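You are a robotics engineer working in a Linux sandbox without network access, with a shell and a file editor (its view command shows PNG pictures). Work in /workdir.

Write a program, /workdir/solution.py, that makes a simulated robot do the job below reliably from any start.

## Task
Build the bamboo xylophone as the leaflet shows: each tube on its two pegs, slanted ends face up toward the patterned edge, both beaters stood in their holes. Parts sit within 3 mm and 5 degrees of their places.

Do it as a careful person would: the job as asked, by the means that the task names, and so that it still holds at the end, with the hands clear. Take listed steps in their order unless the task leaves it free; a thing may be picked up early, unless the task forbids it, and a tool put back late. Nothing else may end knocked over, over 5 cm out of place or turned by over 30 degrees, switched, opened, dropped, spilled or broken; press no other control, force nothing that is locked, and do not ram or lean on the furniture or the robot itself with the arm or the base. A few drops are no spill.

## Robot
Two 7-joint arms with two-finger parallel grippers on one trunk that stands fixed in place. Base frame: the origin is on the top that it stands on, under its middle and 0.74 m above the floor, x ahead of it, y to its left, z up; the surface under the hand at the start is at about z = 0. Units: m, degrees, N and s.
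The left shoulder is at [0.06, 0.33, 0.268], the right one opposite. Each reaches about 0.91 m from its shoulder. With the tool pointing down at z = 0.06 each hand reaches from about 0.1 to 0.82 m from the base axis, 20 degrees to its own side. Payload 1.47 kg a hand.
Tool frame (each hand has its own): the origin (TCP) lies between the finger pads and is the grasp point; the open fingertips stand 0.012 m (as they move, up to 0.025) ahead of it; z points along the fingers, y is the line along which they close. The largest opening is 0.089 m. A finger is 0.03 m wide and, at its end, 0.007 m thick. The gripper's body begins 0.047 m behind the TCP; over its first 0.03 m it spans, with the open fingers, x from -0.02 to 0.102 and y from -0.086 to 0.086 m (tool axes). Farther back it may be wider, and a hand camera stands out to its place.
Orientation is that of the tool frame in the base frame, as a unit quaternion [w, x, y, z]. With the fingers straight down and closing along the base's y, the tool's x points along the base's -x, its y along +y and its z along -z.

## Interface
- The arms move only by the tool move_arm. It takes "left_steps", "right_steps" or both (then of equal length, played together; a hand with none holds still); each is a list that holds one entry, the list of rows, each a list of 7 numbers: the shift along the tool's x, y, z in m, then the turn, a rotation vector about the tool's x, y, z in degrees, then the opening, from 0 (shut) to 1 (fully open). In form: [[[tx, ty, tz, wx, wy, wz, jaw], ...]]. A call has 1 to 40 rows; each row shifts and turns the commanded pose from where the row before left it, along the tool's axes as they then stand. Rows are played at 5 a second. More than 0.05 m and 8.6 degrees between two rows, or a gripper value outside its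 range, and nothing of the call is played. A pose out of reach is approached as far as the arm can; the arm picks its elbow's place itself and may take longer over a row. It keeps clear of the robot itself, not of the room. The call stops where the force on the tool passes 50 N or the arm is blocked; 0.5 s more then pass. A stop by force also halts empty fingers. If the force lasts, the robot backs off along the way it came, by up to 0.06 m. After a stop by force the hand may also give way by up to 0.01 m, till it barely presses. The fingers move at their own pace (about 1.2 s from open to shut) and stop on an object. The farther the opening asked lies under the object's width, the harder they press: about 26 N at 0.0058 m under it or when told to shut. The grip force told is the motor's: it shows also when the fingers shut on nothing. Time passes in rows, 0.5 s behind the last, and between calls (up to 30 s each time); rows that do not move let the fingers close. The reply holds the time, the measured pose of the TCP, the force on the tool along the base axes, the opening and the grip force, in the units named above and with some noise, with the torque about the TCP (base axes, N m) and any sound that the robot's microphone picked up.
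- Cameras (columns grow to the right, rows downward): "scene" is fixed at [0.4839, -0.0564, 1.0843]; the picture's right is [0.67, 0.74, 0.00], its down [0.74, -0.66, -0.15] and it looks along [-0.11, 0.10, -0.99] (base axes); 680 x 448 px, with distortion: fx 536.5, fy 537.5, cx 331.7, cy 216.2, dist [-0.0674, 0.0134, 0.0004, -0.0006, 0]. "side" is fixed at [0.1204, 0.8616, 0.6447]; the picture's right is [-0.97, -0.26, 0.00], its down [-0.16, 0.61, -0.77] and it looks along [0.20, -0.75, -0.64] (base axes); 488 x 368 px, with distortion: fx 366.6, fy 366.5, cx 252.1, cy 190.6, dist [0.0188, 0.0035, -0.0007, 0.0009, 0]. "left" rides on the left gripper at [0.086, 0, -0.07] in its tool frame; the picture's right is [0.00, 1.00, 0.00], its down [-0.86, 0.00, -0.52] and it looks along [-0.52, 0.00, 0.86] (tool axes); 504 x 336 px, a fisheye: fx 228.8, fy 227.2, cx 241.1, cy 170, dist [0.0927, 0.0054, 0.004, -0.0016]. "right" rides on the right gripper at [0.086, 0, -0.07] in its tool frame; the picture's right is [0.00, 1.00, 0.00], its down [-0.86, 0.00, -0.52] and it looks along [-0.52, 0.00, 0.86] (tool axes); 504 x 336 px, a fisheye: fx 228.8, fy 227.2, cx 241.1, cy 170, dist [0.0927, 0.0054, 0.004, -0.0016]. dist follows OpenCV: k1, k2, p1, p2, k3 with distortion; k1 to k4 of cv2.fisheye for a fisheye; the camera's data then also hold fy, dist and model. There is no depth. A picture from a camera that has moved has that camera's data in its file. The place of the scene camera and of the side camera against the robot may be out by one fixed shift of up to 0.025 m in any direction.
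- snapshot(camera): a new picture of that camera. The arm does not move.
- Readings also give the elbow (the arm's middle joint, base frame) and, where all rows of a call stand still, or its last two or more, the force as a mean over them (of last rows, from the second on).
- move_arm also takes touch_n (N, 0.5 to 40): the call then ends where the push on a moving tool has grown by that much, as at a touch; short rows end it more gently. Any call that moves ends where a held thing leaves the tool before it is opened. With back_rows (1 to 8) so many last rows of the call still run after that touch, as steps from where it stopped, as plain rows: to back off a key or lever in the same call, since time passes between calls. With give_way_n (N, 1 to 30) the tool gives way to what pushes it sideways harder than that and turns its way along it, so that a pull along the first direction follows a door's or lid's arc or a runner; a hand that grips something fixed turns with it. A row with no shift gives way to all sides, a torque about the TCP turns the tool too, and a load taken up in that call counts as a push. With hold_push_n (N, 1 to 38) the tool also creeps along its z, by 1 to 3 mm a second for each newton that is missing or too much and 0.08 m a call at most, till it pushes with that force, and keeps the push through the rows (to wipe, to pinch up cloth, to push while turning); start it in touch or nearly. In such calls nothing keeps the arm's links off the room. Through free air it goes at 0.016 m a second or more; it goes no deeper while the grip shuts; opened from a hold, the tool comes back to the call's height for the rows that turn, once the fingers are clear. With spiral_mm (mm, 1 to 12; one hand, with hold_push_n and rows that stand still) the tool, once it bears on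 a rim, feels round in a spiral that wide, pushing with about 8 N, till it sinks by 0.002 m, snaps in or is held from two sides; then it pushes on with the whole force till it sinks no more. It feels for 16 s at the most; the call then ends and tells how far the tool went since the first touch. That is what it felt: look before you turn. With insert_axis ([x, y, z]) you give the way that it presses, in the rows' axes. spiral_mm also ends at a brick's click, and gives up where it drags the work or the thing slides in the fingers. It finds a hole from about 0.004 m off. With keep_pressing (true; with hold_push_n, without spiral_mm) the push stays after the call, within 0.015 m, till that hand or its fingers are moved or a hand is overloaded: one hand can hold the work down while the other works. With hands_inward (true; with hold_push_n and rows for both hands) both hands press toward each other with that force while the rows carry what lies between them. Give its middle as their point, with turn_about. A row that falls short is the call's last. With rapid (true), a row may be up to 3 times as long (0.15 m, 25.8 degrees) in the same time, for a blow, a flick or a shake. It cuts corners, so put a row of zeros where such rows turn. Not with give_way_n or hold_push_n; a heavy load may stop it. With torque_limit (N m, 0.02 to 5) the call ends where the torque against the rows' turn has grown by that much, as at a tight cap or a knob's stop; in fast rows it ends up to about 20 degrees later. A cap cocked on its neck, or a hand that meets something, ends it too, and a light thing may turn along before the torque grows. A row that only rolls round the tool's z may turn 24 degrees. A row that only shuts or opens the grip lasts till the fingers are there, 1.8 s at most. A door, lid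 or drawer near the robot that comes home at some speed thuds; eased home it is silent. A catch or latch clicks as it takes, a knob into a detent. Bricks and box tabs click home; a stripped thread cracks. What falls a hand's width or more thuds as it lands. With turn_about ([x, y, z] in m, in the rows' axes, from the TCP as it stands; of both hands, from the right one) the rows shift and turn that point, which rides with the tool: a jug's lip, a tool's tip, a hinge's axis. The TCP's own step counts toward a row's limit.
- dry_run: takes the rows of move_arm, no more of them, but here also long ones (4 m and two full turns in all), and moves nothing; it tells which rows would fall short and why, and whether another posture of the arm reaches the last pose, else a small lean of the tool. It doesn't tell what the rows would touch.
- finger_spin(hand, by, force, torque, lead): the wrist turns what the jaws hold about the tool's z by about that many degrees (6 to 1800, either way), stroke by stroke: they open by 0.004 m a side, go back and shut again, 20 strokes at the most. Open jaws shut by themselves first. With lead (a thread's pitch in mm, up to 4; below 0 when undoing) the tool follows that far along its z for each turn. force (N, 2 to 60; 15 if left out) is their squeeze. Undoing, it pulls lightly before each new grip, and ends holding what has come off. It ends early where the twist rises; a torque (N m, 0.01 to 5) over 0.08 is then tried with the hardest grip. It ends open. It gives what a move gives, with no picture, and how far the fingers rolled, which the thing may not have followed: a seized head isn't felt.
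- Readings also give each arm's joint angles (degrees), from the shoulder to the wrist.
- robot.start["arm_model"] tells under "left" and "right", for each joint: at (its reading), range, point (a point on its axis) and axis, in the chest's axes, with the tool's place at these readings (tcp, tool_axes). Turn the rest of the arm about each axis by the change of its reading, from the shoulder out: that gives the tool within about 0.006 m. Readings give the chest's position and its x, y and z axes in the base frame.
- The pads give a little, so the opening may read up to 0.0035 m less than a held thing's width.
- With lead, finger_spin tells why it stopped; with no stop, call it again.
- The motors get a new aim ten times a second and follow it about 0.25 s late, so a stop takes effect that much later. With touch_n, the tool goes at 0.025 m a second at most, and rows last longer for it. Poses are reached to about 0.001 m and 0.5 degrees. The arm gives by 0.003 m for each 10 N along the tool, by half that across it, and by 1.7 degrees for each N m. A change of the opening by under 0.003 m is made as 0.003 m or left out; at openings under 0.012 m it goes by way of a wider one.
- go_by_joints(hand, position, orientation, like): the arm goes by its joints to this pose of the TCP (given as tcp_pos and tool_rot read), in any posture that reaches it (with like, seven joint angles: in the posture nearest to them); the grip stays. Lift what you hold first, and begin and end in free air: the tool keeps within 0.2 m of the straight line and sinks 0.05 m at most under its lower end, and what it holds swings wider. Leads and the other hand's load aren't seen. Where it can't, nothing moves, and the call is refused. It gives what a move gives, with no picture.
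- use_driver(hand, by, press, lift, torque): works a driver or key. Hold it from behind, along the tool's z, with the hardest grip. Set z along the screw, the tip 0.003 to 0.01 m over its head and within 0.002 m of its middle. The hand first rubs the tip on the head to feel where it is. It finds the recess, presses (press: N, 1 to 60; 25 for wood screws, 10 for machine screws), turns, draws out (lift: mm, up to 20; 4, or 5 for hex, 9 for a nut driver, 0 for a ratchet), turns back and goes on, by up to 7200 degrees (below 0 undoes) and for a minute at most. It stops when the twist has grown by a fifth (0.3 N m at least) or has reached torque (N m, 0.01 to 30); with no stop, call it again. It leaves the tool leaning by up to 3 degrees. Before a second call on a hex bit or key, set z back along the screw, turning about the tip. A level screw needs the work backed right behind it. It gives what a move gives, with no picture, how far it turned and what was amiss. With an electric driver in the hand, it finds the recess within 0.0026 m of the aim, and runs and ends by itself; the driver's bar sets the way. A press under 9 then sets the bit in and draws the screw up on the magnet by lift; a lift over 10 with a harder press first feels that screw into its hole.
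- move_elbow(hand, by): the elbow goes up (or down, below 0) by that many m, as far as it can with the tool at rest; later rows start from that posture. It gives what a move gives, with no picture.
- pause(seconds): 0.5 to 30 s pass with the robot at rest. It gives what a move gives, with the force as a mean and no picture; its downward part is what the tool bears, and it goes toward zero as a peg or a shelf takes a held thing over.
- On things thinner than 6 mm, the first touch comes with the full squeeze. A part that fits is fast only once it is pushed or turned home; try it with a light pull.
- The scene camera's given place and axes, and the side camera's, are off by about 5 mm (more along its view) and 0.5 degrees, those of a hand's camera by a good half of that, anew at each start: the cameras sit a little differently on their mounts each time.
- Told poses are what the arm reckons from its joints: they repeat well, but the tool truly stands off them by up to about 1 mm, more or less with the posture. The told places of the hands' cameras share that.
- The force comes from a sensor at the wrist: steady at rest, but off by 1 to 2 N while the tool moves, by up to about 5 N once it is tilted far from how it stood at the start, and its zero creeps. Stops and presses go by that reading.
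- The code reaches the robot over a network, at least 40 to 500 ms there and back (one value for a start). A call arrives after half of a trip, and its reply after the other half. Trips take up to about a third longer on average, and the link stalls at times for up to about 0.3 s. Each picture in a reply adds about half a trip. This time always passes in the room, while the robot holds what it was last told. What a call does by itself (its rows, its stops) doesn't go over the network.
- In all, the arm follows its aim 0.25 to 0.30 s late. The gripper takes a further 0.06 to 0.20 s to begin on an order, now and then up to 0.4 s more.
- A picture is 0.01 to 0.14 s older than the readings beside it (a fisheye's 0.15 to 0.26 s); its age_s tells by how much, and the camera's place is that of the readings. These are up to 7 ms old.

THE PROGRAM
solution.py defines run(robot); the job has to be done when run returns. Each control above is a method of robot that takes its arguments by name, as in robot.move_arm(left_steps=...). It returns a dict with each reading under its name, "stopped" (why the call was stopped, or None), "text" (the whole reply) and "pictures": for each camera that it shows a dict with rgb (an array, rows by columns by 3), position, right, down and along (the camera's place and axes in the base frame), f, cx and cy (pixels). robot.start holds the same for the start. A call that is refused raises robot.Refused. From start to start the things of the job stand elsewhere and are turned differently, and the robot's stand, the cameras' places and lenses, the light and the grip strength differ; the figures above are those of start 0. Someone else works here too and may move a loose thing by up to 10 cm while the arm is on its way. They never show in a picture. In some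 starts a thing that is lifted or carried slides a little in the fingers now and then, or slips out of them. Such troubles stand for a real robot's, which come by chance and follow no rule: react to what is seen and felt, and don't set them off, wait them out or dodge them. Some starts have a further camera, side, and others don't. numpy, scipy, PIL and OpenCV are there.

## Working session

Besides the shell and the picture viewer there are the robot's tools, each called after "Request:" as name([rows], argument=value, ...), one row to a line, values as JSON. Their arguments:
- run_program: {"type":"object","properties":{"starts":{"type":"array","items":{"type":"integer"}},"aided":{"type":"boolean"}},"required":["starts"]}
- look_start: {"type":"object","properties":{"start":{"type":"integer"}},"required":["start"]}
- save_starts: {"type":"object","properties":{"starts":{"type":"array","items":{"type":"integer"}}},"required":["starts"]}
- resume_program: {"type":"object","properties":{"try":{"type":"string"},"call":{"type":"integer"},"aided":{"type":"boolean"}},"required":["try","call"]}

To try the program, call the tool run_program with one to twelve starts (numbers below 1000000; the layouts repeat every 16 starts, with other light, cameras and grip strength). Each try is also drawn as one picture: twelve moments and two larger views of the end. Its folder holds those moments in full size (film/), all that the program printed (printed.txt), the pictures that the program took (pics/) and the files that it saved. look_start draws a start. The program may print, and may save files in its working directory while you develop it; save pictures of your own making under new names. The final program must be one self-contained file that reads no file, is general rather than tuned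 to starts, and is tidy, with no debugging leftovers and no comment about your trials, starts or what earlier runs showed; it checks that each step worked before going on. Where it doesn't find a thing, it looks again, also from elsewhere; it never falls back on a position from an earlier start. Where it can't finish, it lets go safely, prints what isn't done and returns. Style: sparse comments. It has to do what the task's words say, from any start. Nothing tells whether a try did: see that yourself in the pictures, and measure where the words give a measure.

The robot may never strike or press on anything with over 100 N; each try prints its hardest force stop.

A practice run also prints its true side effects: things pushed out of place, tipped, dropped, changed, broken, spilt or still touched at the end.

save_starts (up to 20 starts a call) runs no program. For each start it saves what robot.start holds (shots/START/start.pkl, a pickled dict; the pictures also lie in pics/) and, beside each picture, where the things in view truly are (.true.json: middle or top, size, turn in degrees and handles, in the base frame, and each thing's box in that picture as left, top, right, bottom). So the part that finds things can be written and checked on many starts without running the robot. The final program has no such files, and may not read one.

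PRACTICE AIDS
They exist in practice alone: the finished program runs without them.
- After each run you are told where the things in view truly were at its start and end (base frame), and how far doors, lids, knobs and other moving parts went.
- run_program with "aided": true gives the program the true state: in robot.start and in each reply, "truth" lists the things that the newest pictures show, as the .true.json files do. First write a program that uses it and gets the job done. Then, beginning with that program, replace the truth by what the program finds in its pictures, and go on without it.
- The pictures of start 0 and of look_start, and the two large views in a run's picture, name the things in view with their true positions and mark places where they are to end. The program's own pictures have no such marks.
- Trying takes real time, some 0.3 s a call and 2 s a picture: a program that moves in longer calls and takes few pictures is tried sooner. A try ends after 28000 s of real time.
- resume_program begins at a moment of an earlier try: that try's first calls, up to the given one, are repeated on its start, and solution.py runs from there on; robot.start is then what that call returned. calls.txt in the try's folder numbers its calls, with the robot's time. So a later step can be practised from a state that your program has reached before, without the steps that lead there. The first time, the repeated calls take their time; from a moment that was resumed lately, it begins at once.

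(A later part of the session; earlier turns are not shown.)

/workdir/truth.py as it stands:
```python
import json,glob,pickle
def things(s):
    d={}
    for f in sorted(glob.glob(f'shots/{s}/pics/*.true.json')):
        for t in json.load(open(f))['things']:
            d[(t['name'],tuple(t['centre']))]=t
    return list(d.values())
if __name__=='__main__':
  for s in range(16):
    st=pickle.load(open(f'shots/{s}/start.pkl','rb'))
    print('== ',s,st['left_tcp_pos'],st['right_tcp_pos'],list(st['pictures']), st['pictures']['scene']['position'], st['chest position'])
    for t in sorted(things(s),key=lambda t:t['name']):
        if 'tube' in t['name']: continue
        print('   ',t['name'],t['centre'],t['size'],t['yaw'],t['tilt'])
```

View /workdir/v/scenes0.png

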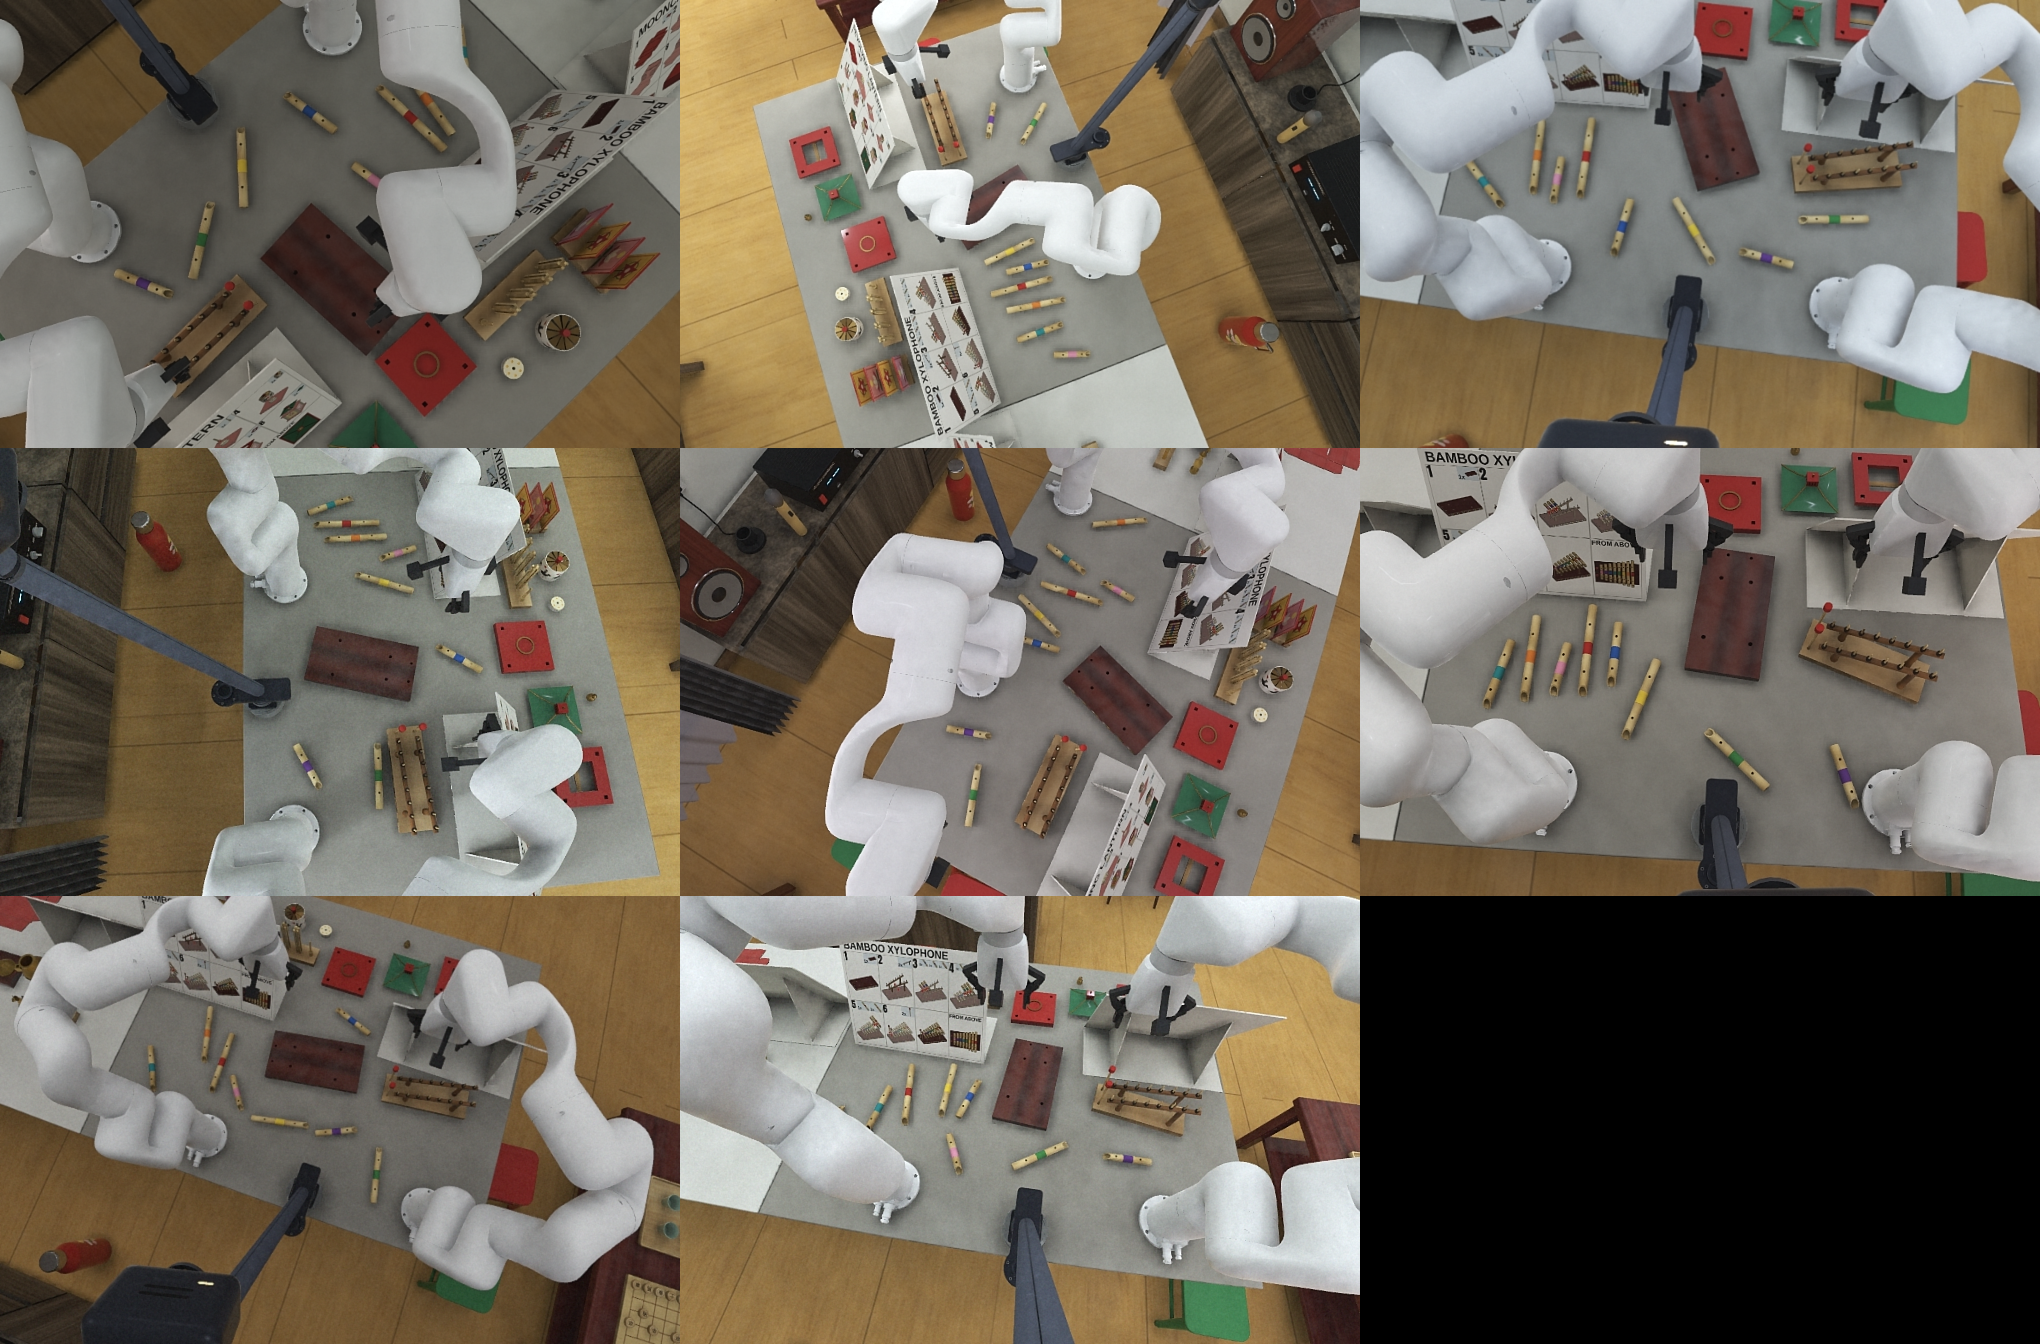

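View /workdir/v/scenes1.png

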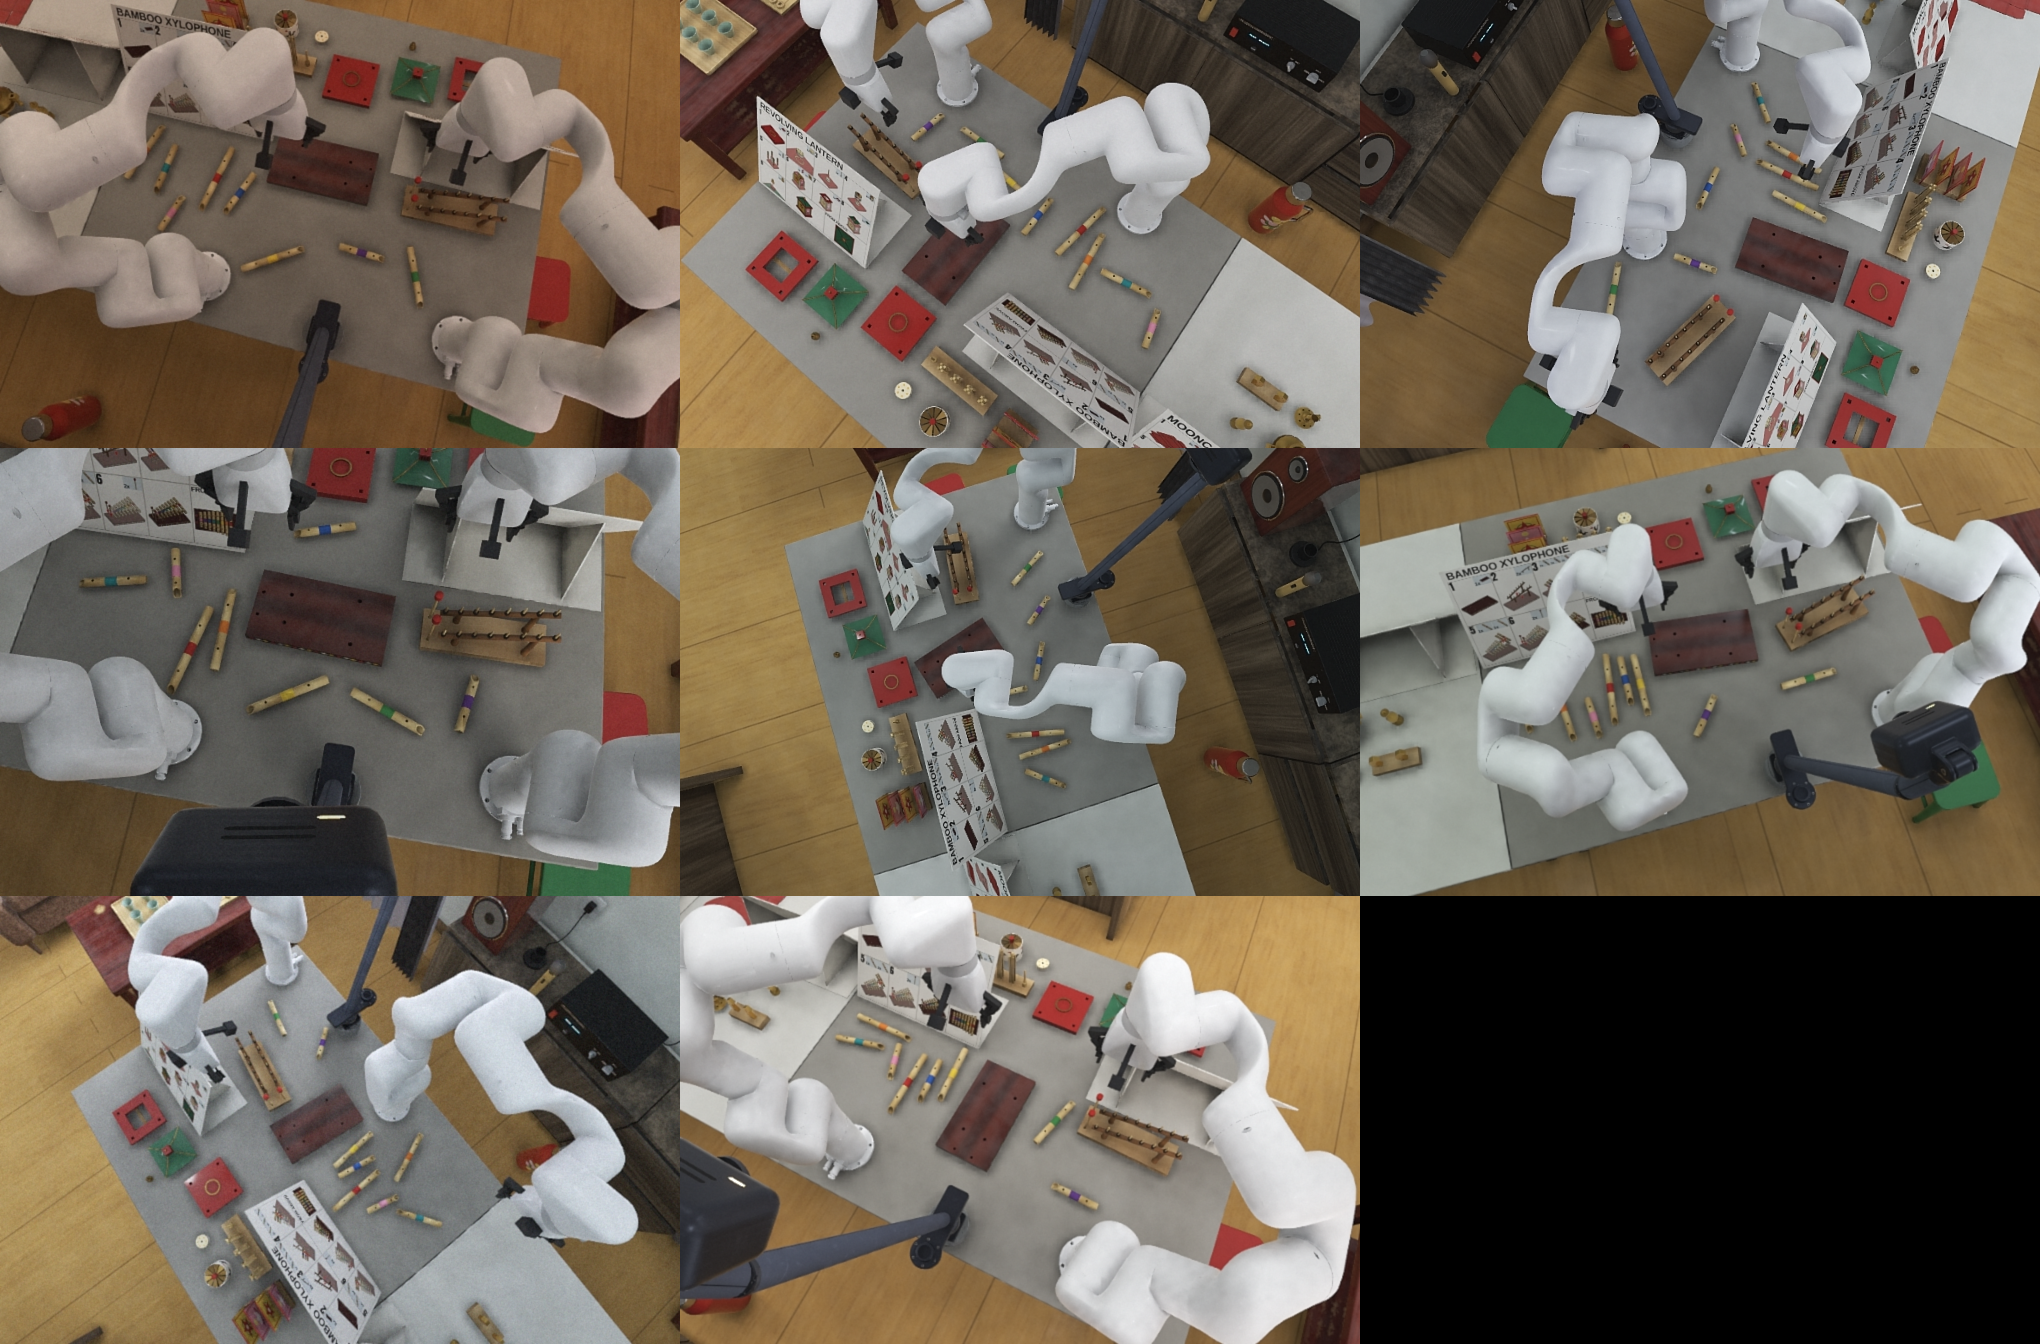

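```bash
cd /workdir; python3 -c "
from truth import *
for s in range(16):
    T=things(s)
    b=[t for t in T if 'board' in t['name']][0]
    print(s,'B',b['centre'][:2],b['yaw'],' '.join('%s(%.2f,%.2f,%d)'%(t['name'][:3],*t['centre'][:2],t['yaw']) for t in sorted(T,key=lambda t:t['size'][1]) if 'tube' in t['name']))
"
cat > solution.py <<'E'
import numpy as np
from scipy.spatial.transform import Rotation as Rot
import pickle

def run(robot):
    st = robot.start
    pose = {}
    def upd(r):
        for h in ('left', 'right'):
            q = r[h + '_tool_rot']
            pose[h] = (np.array(r[h + '_tcp_pos']), Rot.from_quat([q[1], q[2], q[3], q[0]]))
        return r
    upd(st)
    def go(h, p, R, jaw=1.0):
        p0, R0 = pose[h]
        p = np.array(p)
        rv = (R0.inv() * R).as_rotvec()
        n = int(max(np.linalg.norm(p - p0) / 0.04, np.degrees(np.linalg.norm(rv)) / 8)) + 1
        rows = []
        Rc = R0
        for i in range(n):
            rows.append([*Rc.inv().apply((p - p0) / n), *np.degrees(rv / n), jaw])
            Rc = Rc * Rot.from_rotvec(rv / n)
        r = upd(robot.move_arm(**{h + '_steps': [rows]}))
        print(r['text'], list(r.get('pictures', {})))
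        return r
    down = Rot.from_quat([0, 1, 0, 0])
    def cam_at(h, c, yaw, pitch):
        R = Rot.from_euler('z', yaw, degrees=True) * Rot.from_euler('y', -pitch, degrees=True) * down
        go(h, np.array(c) - R.apply([0.086, 0, -0.07]), R)
        r = robot.snapshot(camera=h)
        print(r.keys(), r['text'])
        return r
    go('left', [0.40, 0.1, 0.36], down)
    go('left', [0.36, 0.37, 0.36], down)
    cam_at('left', [0.33, 0.37, 0.27], 0, 25)
    cam_at('left', [0.39, 0.47, 0.24], 0, 25)
    cam_at('left', [0.39, 0.37, 0.24], 0, 25)
    cam_at('left', [0.39, 0.27, 0.24], 0, 25)
    cam_at('left', [0.37, 0.25, 0.16], 0, 15)
    cam_at('left', [0.37, 0.35, 0.16], 0, 15)
    cam_at('left', [0.37, 0.48, 0.16], 0, 15)
    cam_at('left', [0.33, 0.37, 0.3], 0, 0)
    print(robot.dry_run(left_steps=[[[0, 0, 0, 0, 0, 170, 1], [0.9, 0, 0, 0, 0, 0, 1]]]))
E
```

```text
0 B [0.464, -0.017] -174.0 pin(0.37,0.17,101) pur(0.22,-0.31,117) blu(0.17,0.17,-79) tea(0.29,0.49,-128) gre(0.23,-0.17,-143) yel(0.17,-0.01,-128) ora(0.31,0.37,-98) red(0.32,0.32,-87)
1 B [0.294, 0.071] -168.0 pin(0.22,0.58,-109) pur(0.20,-0.21,152) blu(0.26,0.29,-96) tea(0.29,0.48,-91) gre(0.07,-0.15,131) yel(0.29,0.22,-85) ora(0.27,0.40,-99) red(0.29,0.34,-95)
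2 B [0.437, -0.004] 23.0 pin(0.26,0.34,-90) pur(0.14,-0.16,172) blu(0.17,0.17,-98) tea(0.24,0.51,-42) gre(0.25,-0.31,-172) yel(0.19,0.01,-53) ora(0.32,0.39,-85) red(0.33,0.28,-88)
3 B [0.257, 0.079] 164.0 pin(0.39,0.40,-75) pur(0.10,-0.18,27) blu(0.52,0.08,-124) tea(0.20,0.58,109) gre(0.28,-0.21,177) yel(0.34,0.31,-111) ora(0.27,0.46,-90) red(0.25,0.51,-92)
4 B [0.439, -0.217] -21.0 pin(0.31,0.09,-97) pur(0.11,-0.48,107) blu(0.17,-0.17,-81) tea(0.13,0.12,77) gre(0.20,-0.62,-162) yel(0.14,-0.09,69) ora(0.23,0.32,123) red(0.19,0.02,97)
5 B [0.434, -0.011] 174.0 pin(0.29,0.33,-98) pur(0.10,-0.23,-71) blu(0.33,0.22,-91) tea(0.27,0.45,-102) gre(0.13,-0.03,138) yel(0.24,0.16,-107) ora(0.31,0.39,-90) red(0.34,0.28,-90)
6 B [0.377, 0.101] -82.0 pin(0.21,0.29,-54) pur(0.19,-0.03,24) blu(0.54,0.04,158) tea(0.20,0.57,-62) gre(0.11,-0.17,101) yel(0.17,0.14,11) ora(0.35,0.45,-74) red(0.28,0.37,-87)
7 B [0.405, 0.033] 174.0 pin(0.16,0.20,-63) pur(0.20,-0.24,180) blu(0.33,0.20,75) tea(0.26,0.44,-97) gre(0.19,-0.02,32) yel(0.35,0.26,-89) ora(0.17,0.53,100) red(0.32,0.37,-79)
8 B [0.42, 0.11] 91.0 pin(0.20,0.47,74) pur(0.22,-0.05,-3) blu(0.29,0.31,-110) tea(0.31,0.53,-93) gre(0.19,-0.19,-68) yel(0.15,0.17,33) ora(0.35,0.61,75) red(0.32,0.39,-99)
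9 B [0.452, -0.009] 0.0 pin(0.31,0.53,-77) pur(0.22,-0.31,-98) blu(0.24,0.11,-90) tea(0.25,0.41,-170) gre(0.16,-0.15,0) yel(0.21,-0.01,174) ora(0.26,0.29,-84) red(0.20,0.23,-98)
10 B [0.456, -0.213] -175.0 pin(0.18,0.06,-138) pur(0.22,-0.34,95) blu(0.16,-0.12,1) tea(0.19,0.20,-139) gre(0.05,-0.50,-163) yel(0.42,-0.06,86) ora(0.34,0.07,-97) red(0.35,0.01,-92)
11 B [0.341, 0.082] -93.0 pin(0.39,0.40,-73) pur(0.21,-0.23,79) blu(0.54,0.11,-162) tea(0.35,0.53,-167) gre(0.17,-0.08,-21) yel(0.17,0.12,-148) ora(0.28,0.27,91) red(0.23,0.33,-101)
12 B [0.454, 0.092] -164.0 pin(0.24,0.33,110) pur(0.15,0.02,-52) blu(0.20,0.18,-29) tea(0.30,0.57,-128) gre(0.14,-0.14,-58) yel(0.35,0.25,-95) ora(0.27,0.47,-90) red(0.29,0.41,76)
13 B [0.382, 0.105] -96.0 pin(0.25,0.43,-85) pur(0.18,0.15,51) blu(0.33,0.33,-90) tea(0.33,0.60,-85) gre(0.21,-0.14,2) yel(0.31,0.29,-90) ora(0.30,0.50,-83) red(0.32,0.37,-95)
14 B [0.306, 0.231] 175.0 pin(0.29,0.57,-102) pur(0.12,0.01,130) blu(0.29,0.43,-99) tea(0.23,0.68,35) gre(0.19,-0.17,-14) yel(0.26,0.38,-85) ora(0.13,0.51,-68) red(0.34,0.49,-87)
15 B [0.298, 0.049] -2.0 pin(0.33,0.36,-73) pur(0.20,-0.24,178) blu(0.32,0.24,-86) tea(0.34,0.48,12) gre(0.36,-0.12,73) yel(0.36,0.19,-86) ora(0.41,0.44,-1) red(0.28,0.29,-90)
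```

Request:
run_program(starts=[5], aided=true)

```text
start 5: the program ran to its end; ended at 25 s after 19 calls; force stops 0; side effects: none; picture: runs/002_start5/film.png
truly, at the start (base frame, m): xylophone board middle [0.434, -0.011, 0.009], turned 174.0 degrees; trestle middle [0.311, -0.285, 0.07], turned -111.0 degrees; beater middle [0.357, -0.17, 0.063], turned -111.0 degrees; trestle middle [0.356, -0.303, 0.07], turned -111.0 degrees; beater middle [0.402, -0.187, 0.063], turned -111.0 degrees; pink banded bamboo tube middle [0.29, 0.327, 0.009], turned -98.0 degrees; purple banded bamboo tube middle [0.105, -0.234, 0.009], turned -71.0 degrees; blue banded bamboo tube middle [0.328, 0.221, 0.009], turned -91.0 degrees; teal banded bamboo tube middle [0.274, 0.45, 0.009], turned -102.0 degrees; green banded bamboo tube middle [0.128, -0.029, 0.009], turned 138.0 degrees; yellow banded bamboo tube middle [0.237, 0.16, 0.009], turned -107.0 degrees; orange banded bamboo tube middle [0.311, 0.391, 0.009], turned -90.0 degrees; red banded bamboo tube middle [0.335, 0.277, 0.009], turned -90.0 degrees; trestle stand middle [0.339, -0.281, 0.009], turned -111.0 degrees; lantern leaflet middle [0.551, -0.38, 0.133], turned 90.0 degrees; xylophone leaflet middle [0.553, 0.374, 0.133], turned -92.0 degrees
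truly, at the end (base frame, m): xylophone board middle [0.434, -0.011, 0.009], turned 174.0 degrees; trestle middle [0.311, -0.285, 0.07], turned -111.0 degrees; beater middle [0.357, -0.17, 0.063], turned -111.0 degrees; trestle middle [0.356, -0.303, 0.07], turned -111.0 degrees; beater middle [0.402, -0.187, 0.063], turned -111.0 degrees; pink banded bamboo tube middle [0.29, 0.327, 0.009], turned -98.0 degrees; purple banded bamboo tube middle [0.105, -0.234, 0.009], turned -71.0 degrees; blue banded bamboo tube middle [0.328, 0.221, 0.009], turned -91.0 degrees; teal banded bamboo tube middle [0.274, 0.45, 0.009], turned -102.0 degrees; green banded bamboo tube middle [0.128, -0.029, 0.009], turned 138.0 degrees; yellow banded bamboo tube middle [0.237, 0.16, 0.009], turned -107.0 degrees; orange banded bamboo tube middle [0.311, 0.391, 0.009], turned -90.0 degrees; red banded bamboo tube middle [0.335, 0.277, 0.009], turned -90.0 degrees; xylophone leaflet middle [0.553, 0.374, 0.133], turned -92.0 degrees; trestle stand middle [0.339, -0.281, 0.009], turned -111.0 degrees; lantern leaflet middle [0.551, -0.38, 0.133], turned 90.0 degrees
r); short by 0.002 m and 111.0 degrees; no clear posture reaches the last pose from here)', 'truth': [{'name': 'xylophone board', 'centre': [0.434, -0.011, 0.009], 'size': [0.28, 0.15, 0.018], 'yaw': 174.0, 'tilt': 0, 'foot_top_z': [0.0, 0.018]}, {'name': 'trestle', 'centre': [0.311, -0.285, 0.07], 'size': [0.217, 0.016, 0.127], 'yaw': -111.0, 'tilt': 0, 'foot_top_z': [0.006, 0.133]}, {'name': 'beater', 'centre': [0.357, -0.17, 0.063], 'size': [0.016, 0.016, 0.118], 'yaw': -111.0, 'tilt': 2, 'foot_top_z': [0.004, 0.122]}, {'name': 'trestle', 'centre': [0.356, -0.303, 0.07], 'size': [0.217, 0.016, 0.127], 'yaw': -111.0, 'tilt':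 0, 'foot_top_z': [0.006, 0.133]}, {'name': 'beater', 'centre': [0.402, -0.187, 0.063], 'size': [0.016, 0.016, 0.118], 'yaw': -111.0, 'tilt': 2, 'foot_top_z': [0.004, 0.122]}, {'name': 'pink banded bamboo tube', 'centre': [0.29, 0.327, 0.009], 'size': [0.018, 0.11, 0.018], 'yaw': -98.0, 'tilt': 0, 'foot_top_z': [0.0, 0.018]}, {'name': 'purple banded bamboo tube', 'centre': [0.105, -0.234, 0.009], 'size': [0.018, 0.122, 0.018], 'yaw': -71.0, 'tilt': 0, 'foot_top_z': [0.0, 0.018]}, {'name': 'blue banded bamboo tube', 'centre': [0.328, 0.221, 0.009], 'size': [0.018, 0.134, 0.018], 'yaw': -91.0, 'tilt': 0, 'foot_top_z': [0.0, 0.018]}, {'name': 'teal banded bamboo tube', 'centre': [0.274, 0.45, 0.009], 'size': [0.018, 0.146, 0.018], 'yaw': -102.0, 'tilt': 0, 'foot_top_z': [0.0, 0.018]}, {'name': 'green banded bamboo tube', 'centre': [0.128, -0.029, 0.009], 'size': [0.018, 0.158, 0.018], 'yaw': 138.0, 'tilt': 0, 'foot_top_z': [0.0, 0.018]}, {'name': 'yellow banded bamboo tube', 'centre': [0.237, 0.16, 0.009], 'size': [0.018, 0.17, 0.018], 'yaw': -107.0, 'tilt': 0, 'foot_top_z': [0.0, 0.018]}, {'name': 'orange banded bamboo tube', 'centre': [0.311, 0.391, 0.009], 'size': [0.018, 0.182, 0.018], 'yaw': -90.0, 'tilt': 0, 'foot_top_z': [0.0, 0.018]}, {'name': 'red banded bamboo tube', 'centre': [0.335, 0.277, 0.009], 'size': [0.018, 0.194, 0.018], 'yaw': -90.0, 'tilt': 0, 'foot_top_z': [0.0, 0.018]}, {'name': 'xylophone leaflet', 'centre': [0.553, 0.374, 0.133], 'size': [0.42, 0.193, 0.265], 'yaw': -92.0, 'tilt': 0, 'foot_top_z': [0.0, 0.265]}, {'name': 'trestle stand', 'centre': [0.339, -0.281, 0.009], 'size': [0.25, 0.085, 0.018], 'yaw': -111.0, 'tilt': 0, 'foot_top_z': [0.0, 0.018]}, {'name': 'lantern leaflet', 'centre': [0.551, -0.38, 0.133], 'size': [0.42, 0.193, 0.265], 'yaw':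 90.0, 'tilt': 0, 'foot_top_z': [0.0, 0.265]}], 'pictures': {}}
```

```bash
cd /workdir; ls runs/002_start5 runs/002_start5/pics | tr '\n' ' '; cat runs/002_start5/calls.txt | cut -c1-150 | head -8; head -22 runs/002_start5/printed.txt | cut -c1-400; tail -n 1 runs/002_start5/printed.txt | cut -c1-900
```

```text
runs/002_start5: calls.txt film film.png pics printed.txt solution.py  runs/002_start5/pics: 000_left.json 000_left.png 000_right.json 000_right.png 000_scene.json 000_scene.png 000_side.json 000_side.png 005_left.json 005_left.png 007_left.json 007_left.png 010_left.json 010_left.png 012_left.json 012_left.png 014_left.json 014_left.png 017_left.json 017_left.png 020_left.json 020_left.png 022_left.json 022_left.png 1 1.2 s move_arm
2 3.7 s move_arm
3 5.5 s move_arm
4 6.0 s snapshot
5 8.0 s move_arm
6 8.4 s snapshot
7 11.0 s move_arm
8 11.5 s snapshot
t: 1.2
left_tcp_pos: [0.3998, 0.1002, 0.3602]
left_tool_rot: [0.0, 0.0, 1.0, -0.001]
left_wrist_force: [-0.4, -0.1, 0.1]
left_moment: [0.01, -0.06, 0.0]
left_gripper_width: 0.0888
left_finger_force: 0.1
left_joint angles: [42.4, -13.0, -7.3, 108.8, -1.6, 84.1, -144.5]
left_elbow: [0.053, 0.3449, 0.565]
right_tcp_pos: [0.3947, -0.2421, 0.3139]
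right_tool_rot: [0.0, 0.001, 1.0, -0.001]
right_wrist_force: [-0.1, 0.2, -0.1]
right_moment: [-0.03, -0.02, 0.0]
right_gripper_width: 0.0888
right_finger_force: 0.1
right_joint angles: [75.2, -40.3, -43.6, 126.2, -26.6, 85.9, -138.7]
right_elbow: [0.0539, -0.4941, 0.5162]
left joints allow a turn about the tool's z of: [30.0, -330.0]
chest position: [-0.0, -0.0001, 0.268]
chest axes: [[1.0, 0.0, 0.0], [0.0, 1.0, 0.0], [0.0, 0.0, 1.0]] []
t: 3.7
left_tcp_pos: [0.3596, 0.3701, 0.36]
{'stopped': None, 'text': 'left hand would fall short: row 1, 2 (row 1: joint 2, 7 at its end (1 is at the shoulder); short by 0.002 m and 111.0 degrees; no clear posture reaches the last pose from here)', 'left hand would fall short': 'row 1, 2 (row 1: joint 2, 7 at its end (1 is at the shoulder); short by 0.002 m and 111.0 degrees; no clear posture reaches the last pose from here)', 'truth': [{'name': 'xylophone board', 'centre': [0.434, -0.011, 0.009], 'size': [0.28, 0.15, 0.018], 'yaw': 174.0, 'tilt': 0, 'foot_top_z': [0.0, 0.018]}, {'name': 'trestle', 'centre': [0.311, -0.285, 0.07], 'size': [0.217, 0.016, 0.127], 'yaw': -111.0, 'tilt': 0, 'foot_top_z': [0.006, 0.133]}, {'name': 'beater', 'centre': [0.357, -0.17, 0.063], 'size': [0.016, 0.016, 0.118], 'yaw': -111.0, 'tilt': 2, 'foot_top_z': [0.004, 0.122]}, {'name': 'trestle', 'centre': [0.356, -0.303, 0.07], 'size': [0.217, 0.016, 
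```

```bash
cd /workdir; cat > geo.py <<'E'
import numpy as np, cv2, json
def load(path):
    c=json.load(open(path+'.json'))
    c={k:(np.array(v,float) if isinstance(v,list) else v) for k,v in c.items()}
    c['rgb']=cv2.imread(path+'.png')[:,:,::-1].copy()
    return c
def proj(c,P):
    P=np.asarray(P,float)
    d=P-c['position']
    x,y,z=d@c['right'],d@c['down'],d@c['along']
    k=c['dist']
    if c['model']=='fisheye':
        r=np.hypot(x,y); t=np.arctan2(r,z); t2=t*t
        s=t*(1+t2*(k[0]+t2*(k[1]+t2*(k[2]+t2*k[3]))))/np.maximum(r,1e-9)
        u,v=x*s,y*s
    else:
        x,y=x/z,y/z; r2=x*x+y*y
        s=1+r2*(k[0]+r2*(k[1]+r2*k[4]))
        u=x*s+2*k[2]*x*y+k[3]*(r2+2*x*x); v=y*s+k[2]*(r2+2*y*y)+2*k[3]*x*y
    return np.stack([c['f']*u+c['cx'],c['fy']*v+c['cy']],-1)
def ray(c,uv):
    uv=np.asarray(uv,float).reshape(-1,1,2)
    K=np.array([[c['f'],0,c['cx']],[0,c['fy'],c['cy']],[0,0,1]])
    if c['model']=='fisheye': n=cv2.fisheye.undistortPoints(uv,K,c['dist'])
    else: n=cv2.undistortPoints(uv,K,c['dist'])
    n=n.reshape(-1,2)
    d=n[:,:1]*c['right']+n[:,1:]*c['down']+c['along']
    return d/np.linalg.norm(d,axis=1,keepdims=True)
def plane(c,o,u,v,w,h,res):
    a,b=np.meshgrid(np.arange(w)*res,np.arange(h)*res)
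    P=np.array(o)+a[...,None]*np.array(u)+b[...,None]*np.array(v)
    m=proj(c,P).astype(np.float32)
    return cv2.remap(c['rgb'],m[...,0],m[...,1],cv2.INTER_CUBIC)
def save(n,im): cv2.imwrite('v/'+n+'.png',np.ascontiguousarray(im[...,::-1]) if im.ndim==3 else im)
E
python3 -c "
from geo import *
ims=[load(f'runs/002_start5/pics/{n:03d}_left')['rgb'] for n in (7,12,14,20)]
ims=[cv2.resize(i[::-1,::-1][40:],None,fx=2,fy=2,interpolation=cv2.INTER_CUBIC) for i in ims]
save('a',np.vstack([np.hstack(ims[:2]),np.hstack(ims[2:])]))
"
```

```text
(no output)
```

View /workdir/v/a.png

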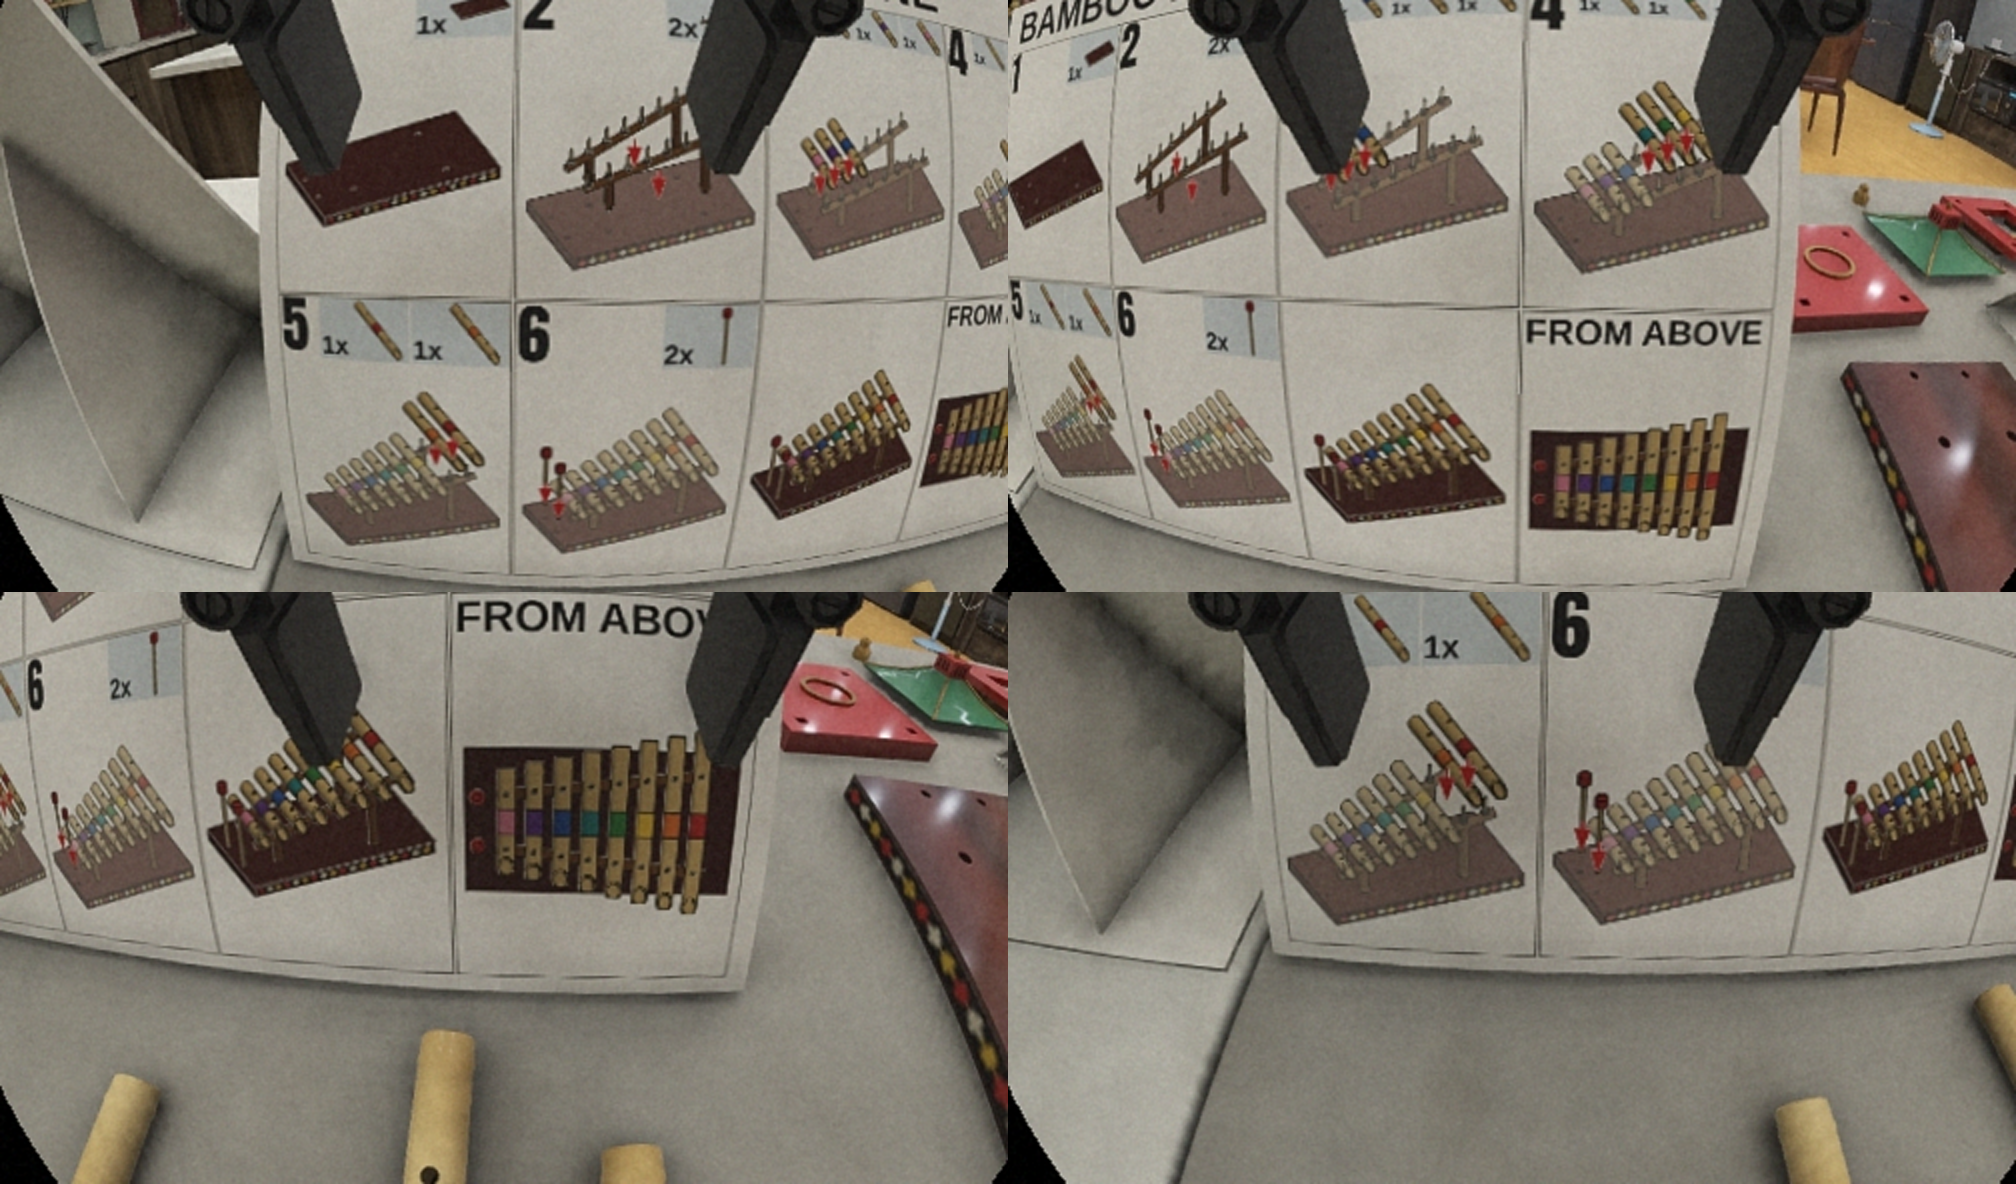

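```bash
cd /workdir
cat > devlib.py <<'E'
import numpy as np, pickle
from scipy.spatial.transform import Rotation as Rot
DOWN = Rot.from_quat([0, 1, 0, 0])
def ori(yaw, pitch=0, roll=0):
    return Rot.from_euler('z', yaw, degrees=True) * Rot.from_euler('y', -pitch, degrees=True) * Rot.from_euler('x', roll, degrees=True) * DOWN
class Dev:
    def __init__(s, robot):
        s.r = robot; s.pose = {}; s.log = []; s.jaw = {'left': 1., 'right': 1.}
        s.upd(robot.start)
    def upd(s, r):
        for h in ('left', 'right'):
            if h + '_tool_rot' in r:
                q = r[h + '_tool_rot']
                s.pose[h] = (np.array(r[h + '_tcp_pos']), Rot.from_quat([q[1], q[2], q[3], q[0]]))
                s.last = r
        return r
    def go(s, h, p, R=None, jaw=None, step=0.04, **kw):
        p0, R0 = s.pose[h]
        R = R0 if R is None else R
        if jaw is not None: s.jaw[h] = jaw
        p = np.array(p)
        rv = (R0.inv() * R).as_rotvec()
        n = int(max(np.linalg.norm(p - p0) / step, np.degrees(np.linalg.norm(rv)) / 8)) + 1
        rows = []; Rc = R0
        for i in range(n):
            rows.append([*Rc.inv().apply((p - p0) / n), *np.degrees(rv / n), s.jaw[h]])
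            Rc = Rc * Rot.from_rotvec(rv / n)
        r = s.upd(s.r.move_arm(**{h + '_steps': [rows]}, **kw))
        print('go', h, np.round(p, 4), 'err', np.round((s.pose[h][0] - p) * 1000, 1), np.round(np.degrees((s.pose[h][1] * R.inv()).as_rotvec()), 2), r[h + '_joint angles'], r[h + '_wrist_force'], r[h + '_gripper_width'], r['stopped'])
        return r
    def grip(s, h, w):
        s.jaw[h] = w / 0.089
        r = s.upd(s.r.move_arm(**{h + '_steps': [[[0, 0, 0, 0, 0, 0, s.jaw[h]]]]}))
        print('grip', h, w, r[h + '_gripper_width'], r[h + '_finger_force'], r[h + '_wrist_force'], r['t'])
        return r
    def snap(s, c, tag=''):
        r = s.r.snapshot(camera=c)
        p = dict(r['pictures'][c]); p['tag'] = tag; p['name'] = c; p['truth'] = r.get('truth')
        p['pose'] = {h: (a, b.as_matrix()) for h, (a, b) in s.pose.items()}
        p['width'] = {h: s.last[h + '_gripper_width'] for h in ('left', 'right')}
        s.log.append(p)
        return p
    def look(s, h, target, dist, yaw, pitch=0, roll=0, off=0, tag=''):
        R = ori(yaw, pitch, roll)
        a = np.radians(31.2 + off)
        c = np.array(target) - dist * R.apply([-np.sin(a), 0, np.cos(a)])
        s.go(h, c - R.apply([0.086, 0, -0.07]), R)
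        s.r.pause(seconds=0.5)
        return s.snap(h, tag)
    def dump(s):
        pickle.dump(s.log, open('log.pkl', 'wb'))
E
cat > t1.py <<'E'
def run(robot):
    d = Dev(robot)
    B = [0.434, -0.011, 0.018]
    d.go('left', [0.35, 0.35, 0.35], ori(0))
    d.go('right', [0.36, -0.2, 0.36], ori(0))
    d.go('right', [0.40, -0.05, 0.33], ori(0))
    for yaw, pitch, dist in [(0, 0, .3), (0, -25, .25), (45, 0, .3), (90, -10, .28), (90, -25, .22), (135, -10, .3), (180, -20, .3)]:
        d.look('right', B, dist, yaw, pitch, tag='board')
    d.go('right', [0.40, -0.02, 0.25], ori(90))
    for x in (0.33, 0.40, 0.47, 0.53):
        d.look('right', [x, -0.011, 0.018], 0.15, 90, -15, off=-10, tag='boardnear')
    d.go('right', [0.33, -0.1, 0.33], ori(90))
    T = [0.334, -0.294, 0.09]
    d.look('right', T, 0.24, 69, -15, off=-10, tag='tr')
    d.look('right', T, 0.22, 30, -15, off=-10, tag='tr')
    d.look('right', T, 0.2, -21, -15, off=-10, tag='tr')
    d.look('right', T, 0.2, -21, 15, off=-5, tag='tr')
    d.look('right', [0.32, -0.29, 0.06], 0.17, -21, 40, off=-5, tag='tr')
    d.look('right', [0.345, -0.22, 0.06], 0.14, -21, 35, off=-5, tag='tr')
    d.look('right', [0.29, -0.35, 0.08], 0.14, -21, 35, off=-5, tag='tr')
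    d.go('right', [0.28, -0.25, 0.3], ori(-21))
    d.look('right', T, 0.24, -70, -10, off=-10, tag='tr')
    d.look('right', T, 0.24, -111, -10, off=-10, tag='tr')
    d.go('right', [0.3, -0.25, 0.33], ori(0))
    for yaw in (0, -45, -90):
        d.look('left', [0.33, 0.277, 0.009], 0.16, yaw, -10, off=-10, tag='tube')
    d.look('left', [0.29, 0.33, 0.009], 0.13, -90, -10, off=-15, tag='tube')
    d.look('left', [0.3, 0.42, 0.009], 0.15, -90, -10, off=-15, tag='tube')
    d.look('left', [0.3, 0.22, 0.009], 0.15, -90, -10, off=-15, tag='tube')
    d.go('left', [0.3, 0.17, 0.3], ori(-90))
    d.go('left', [0.3, 0.08, 0.33], ori(-90, 50))
    for yaw in (0, 90):
        d.go('right', [0.3, -0.1, 0.30], ori(yaw))
        for w in (0.089, 0.03, 0.018, 0):
            d.grip('right', w)
            d.snap('left', 'gripper')
    d.dump()
E
cat devlib.py t1.py > solution.py
```

```text
(no output)
```

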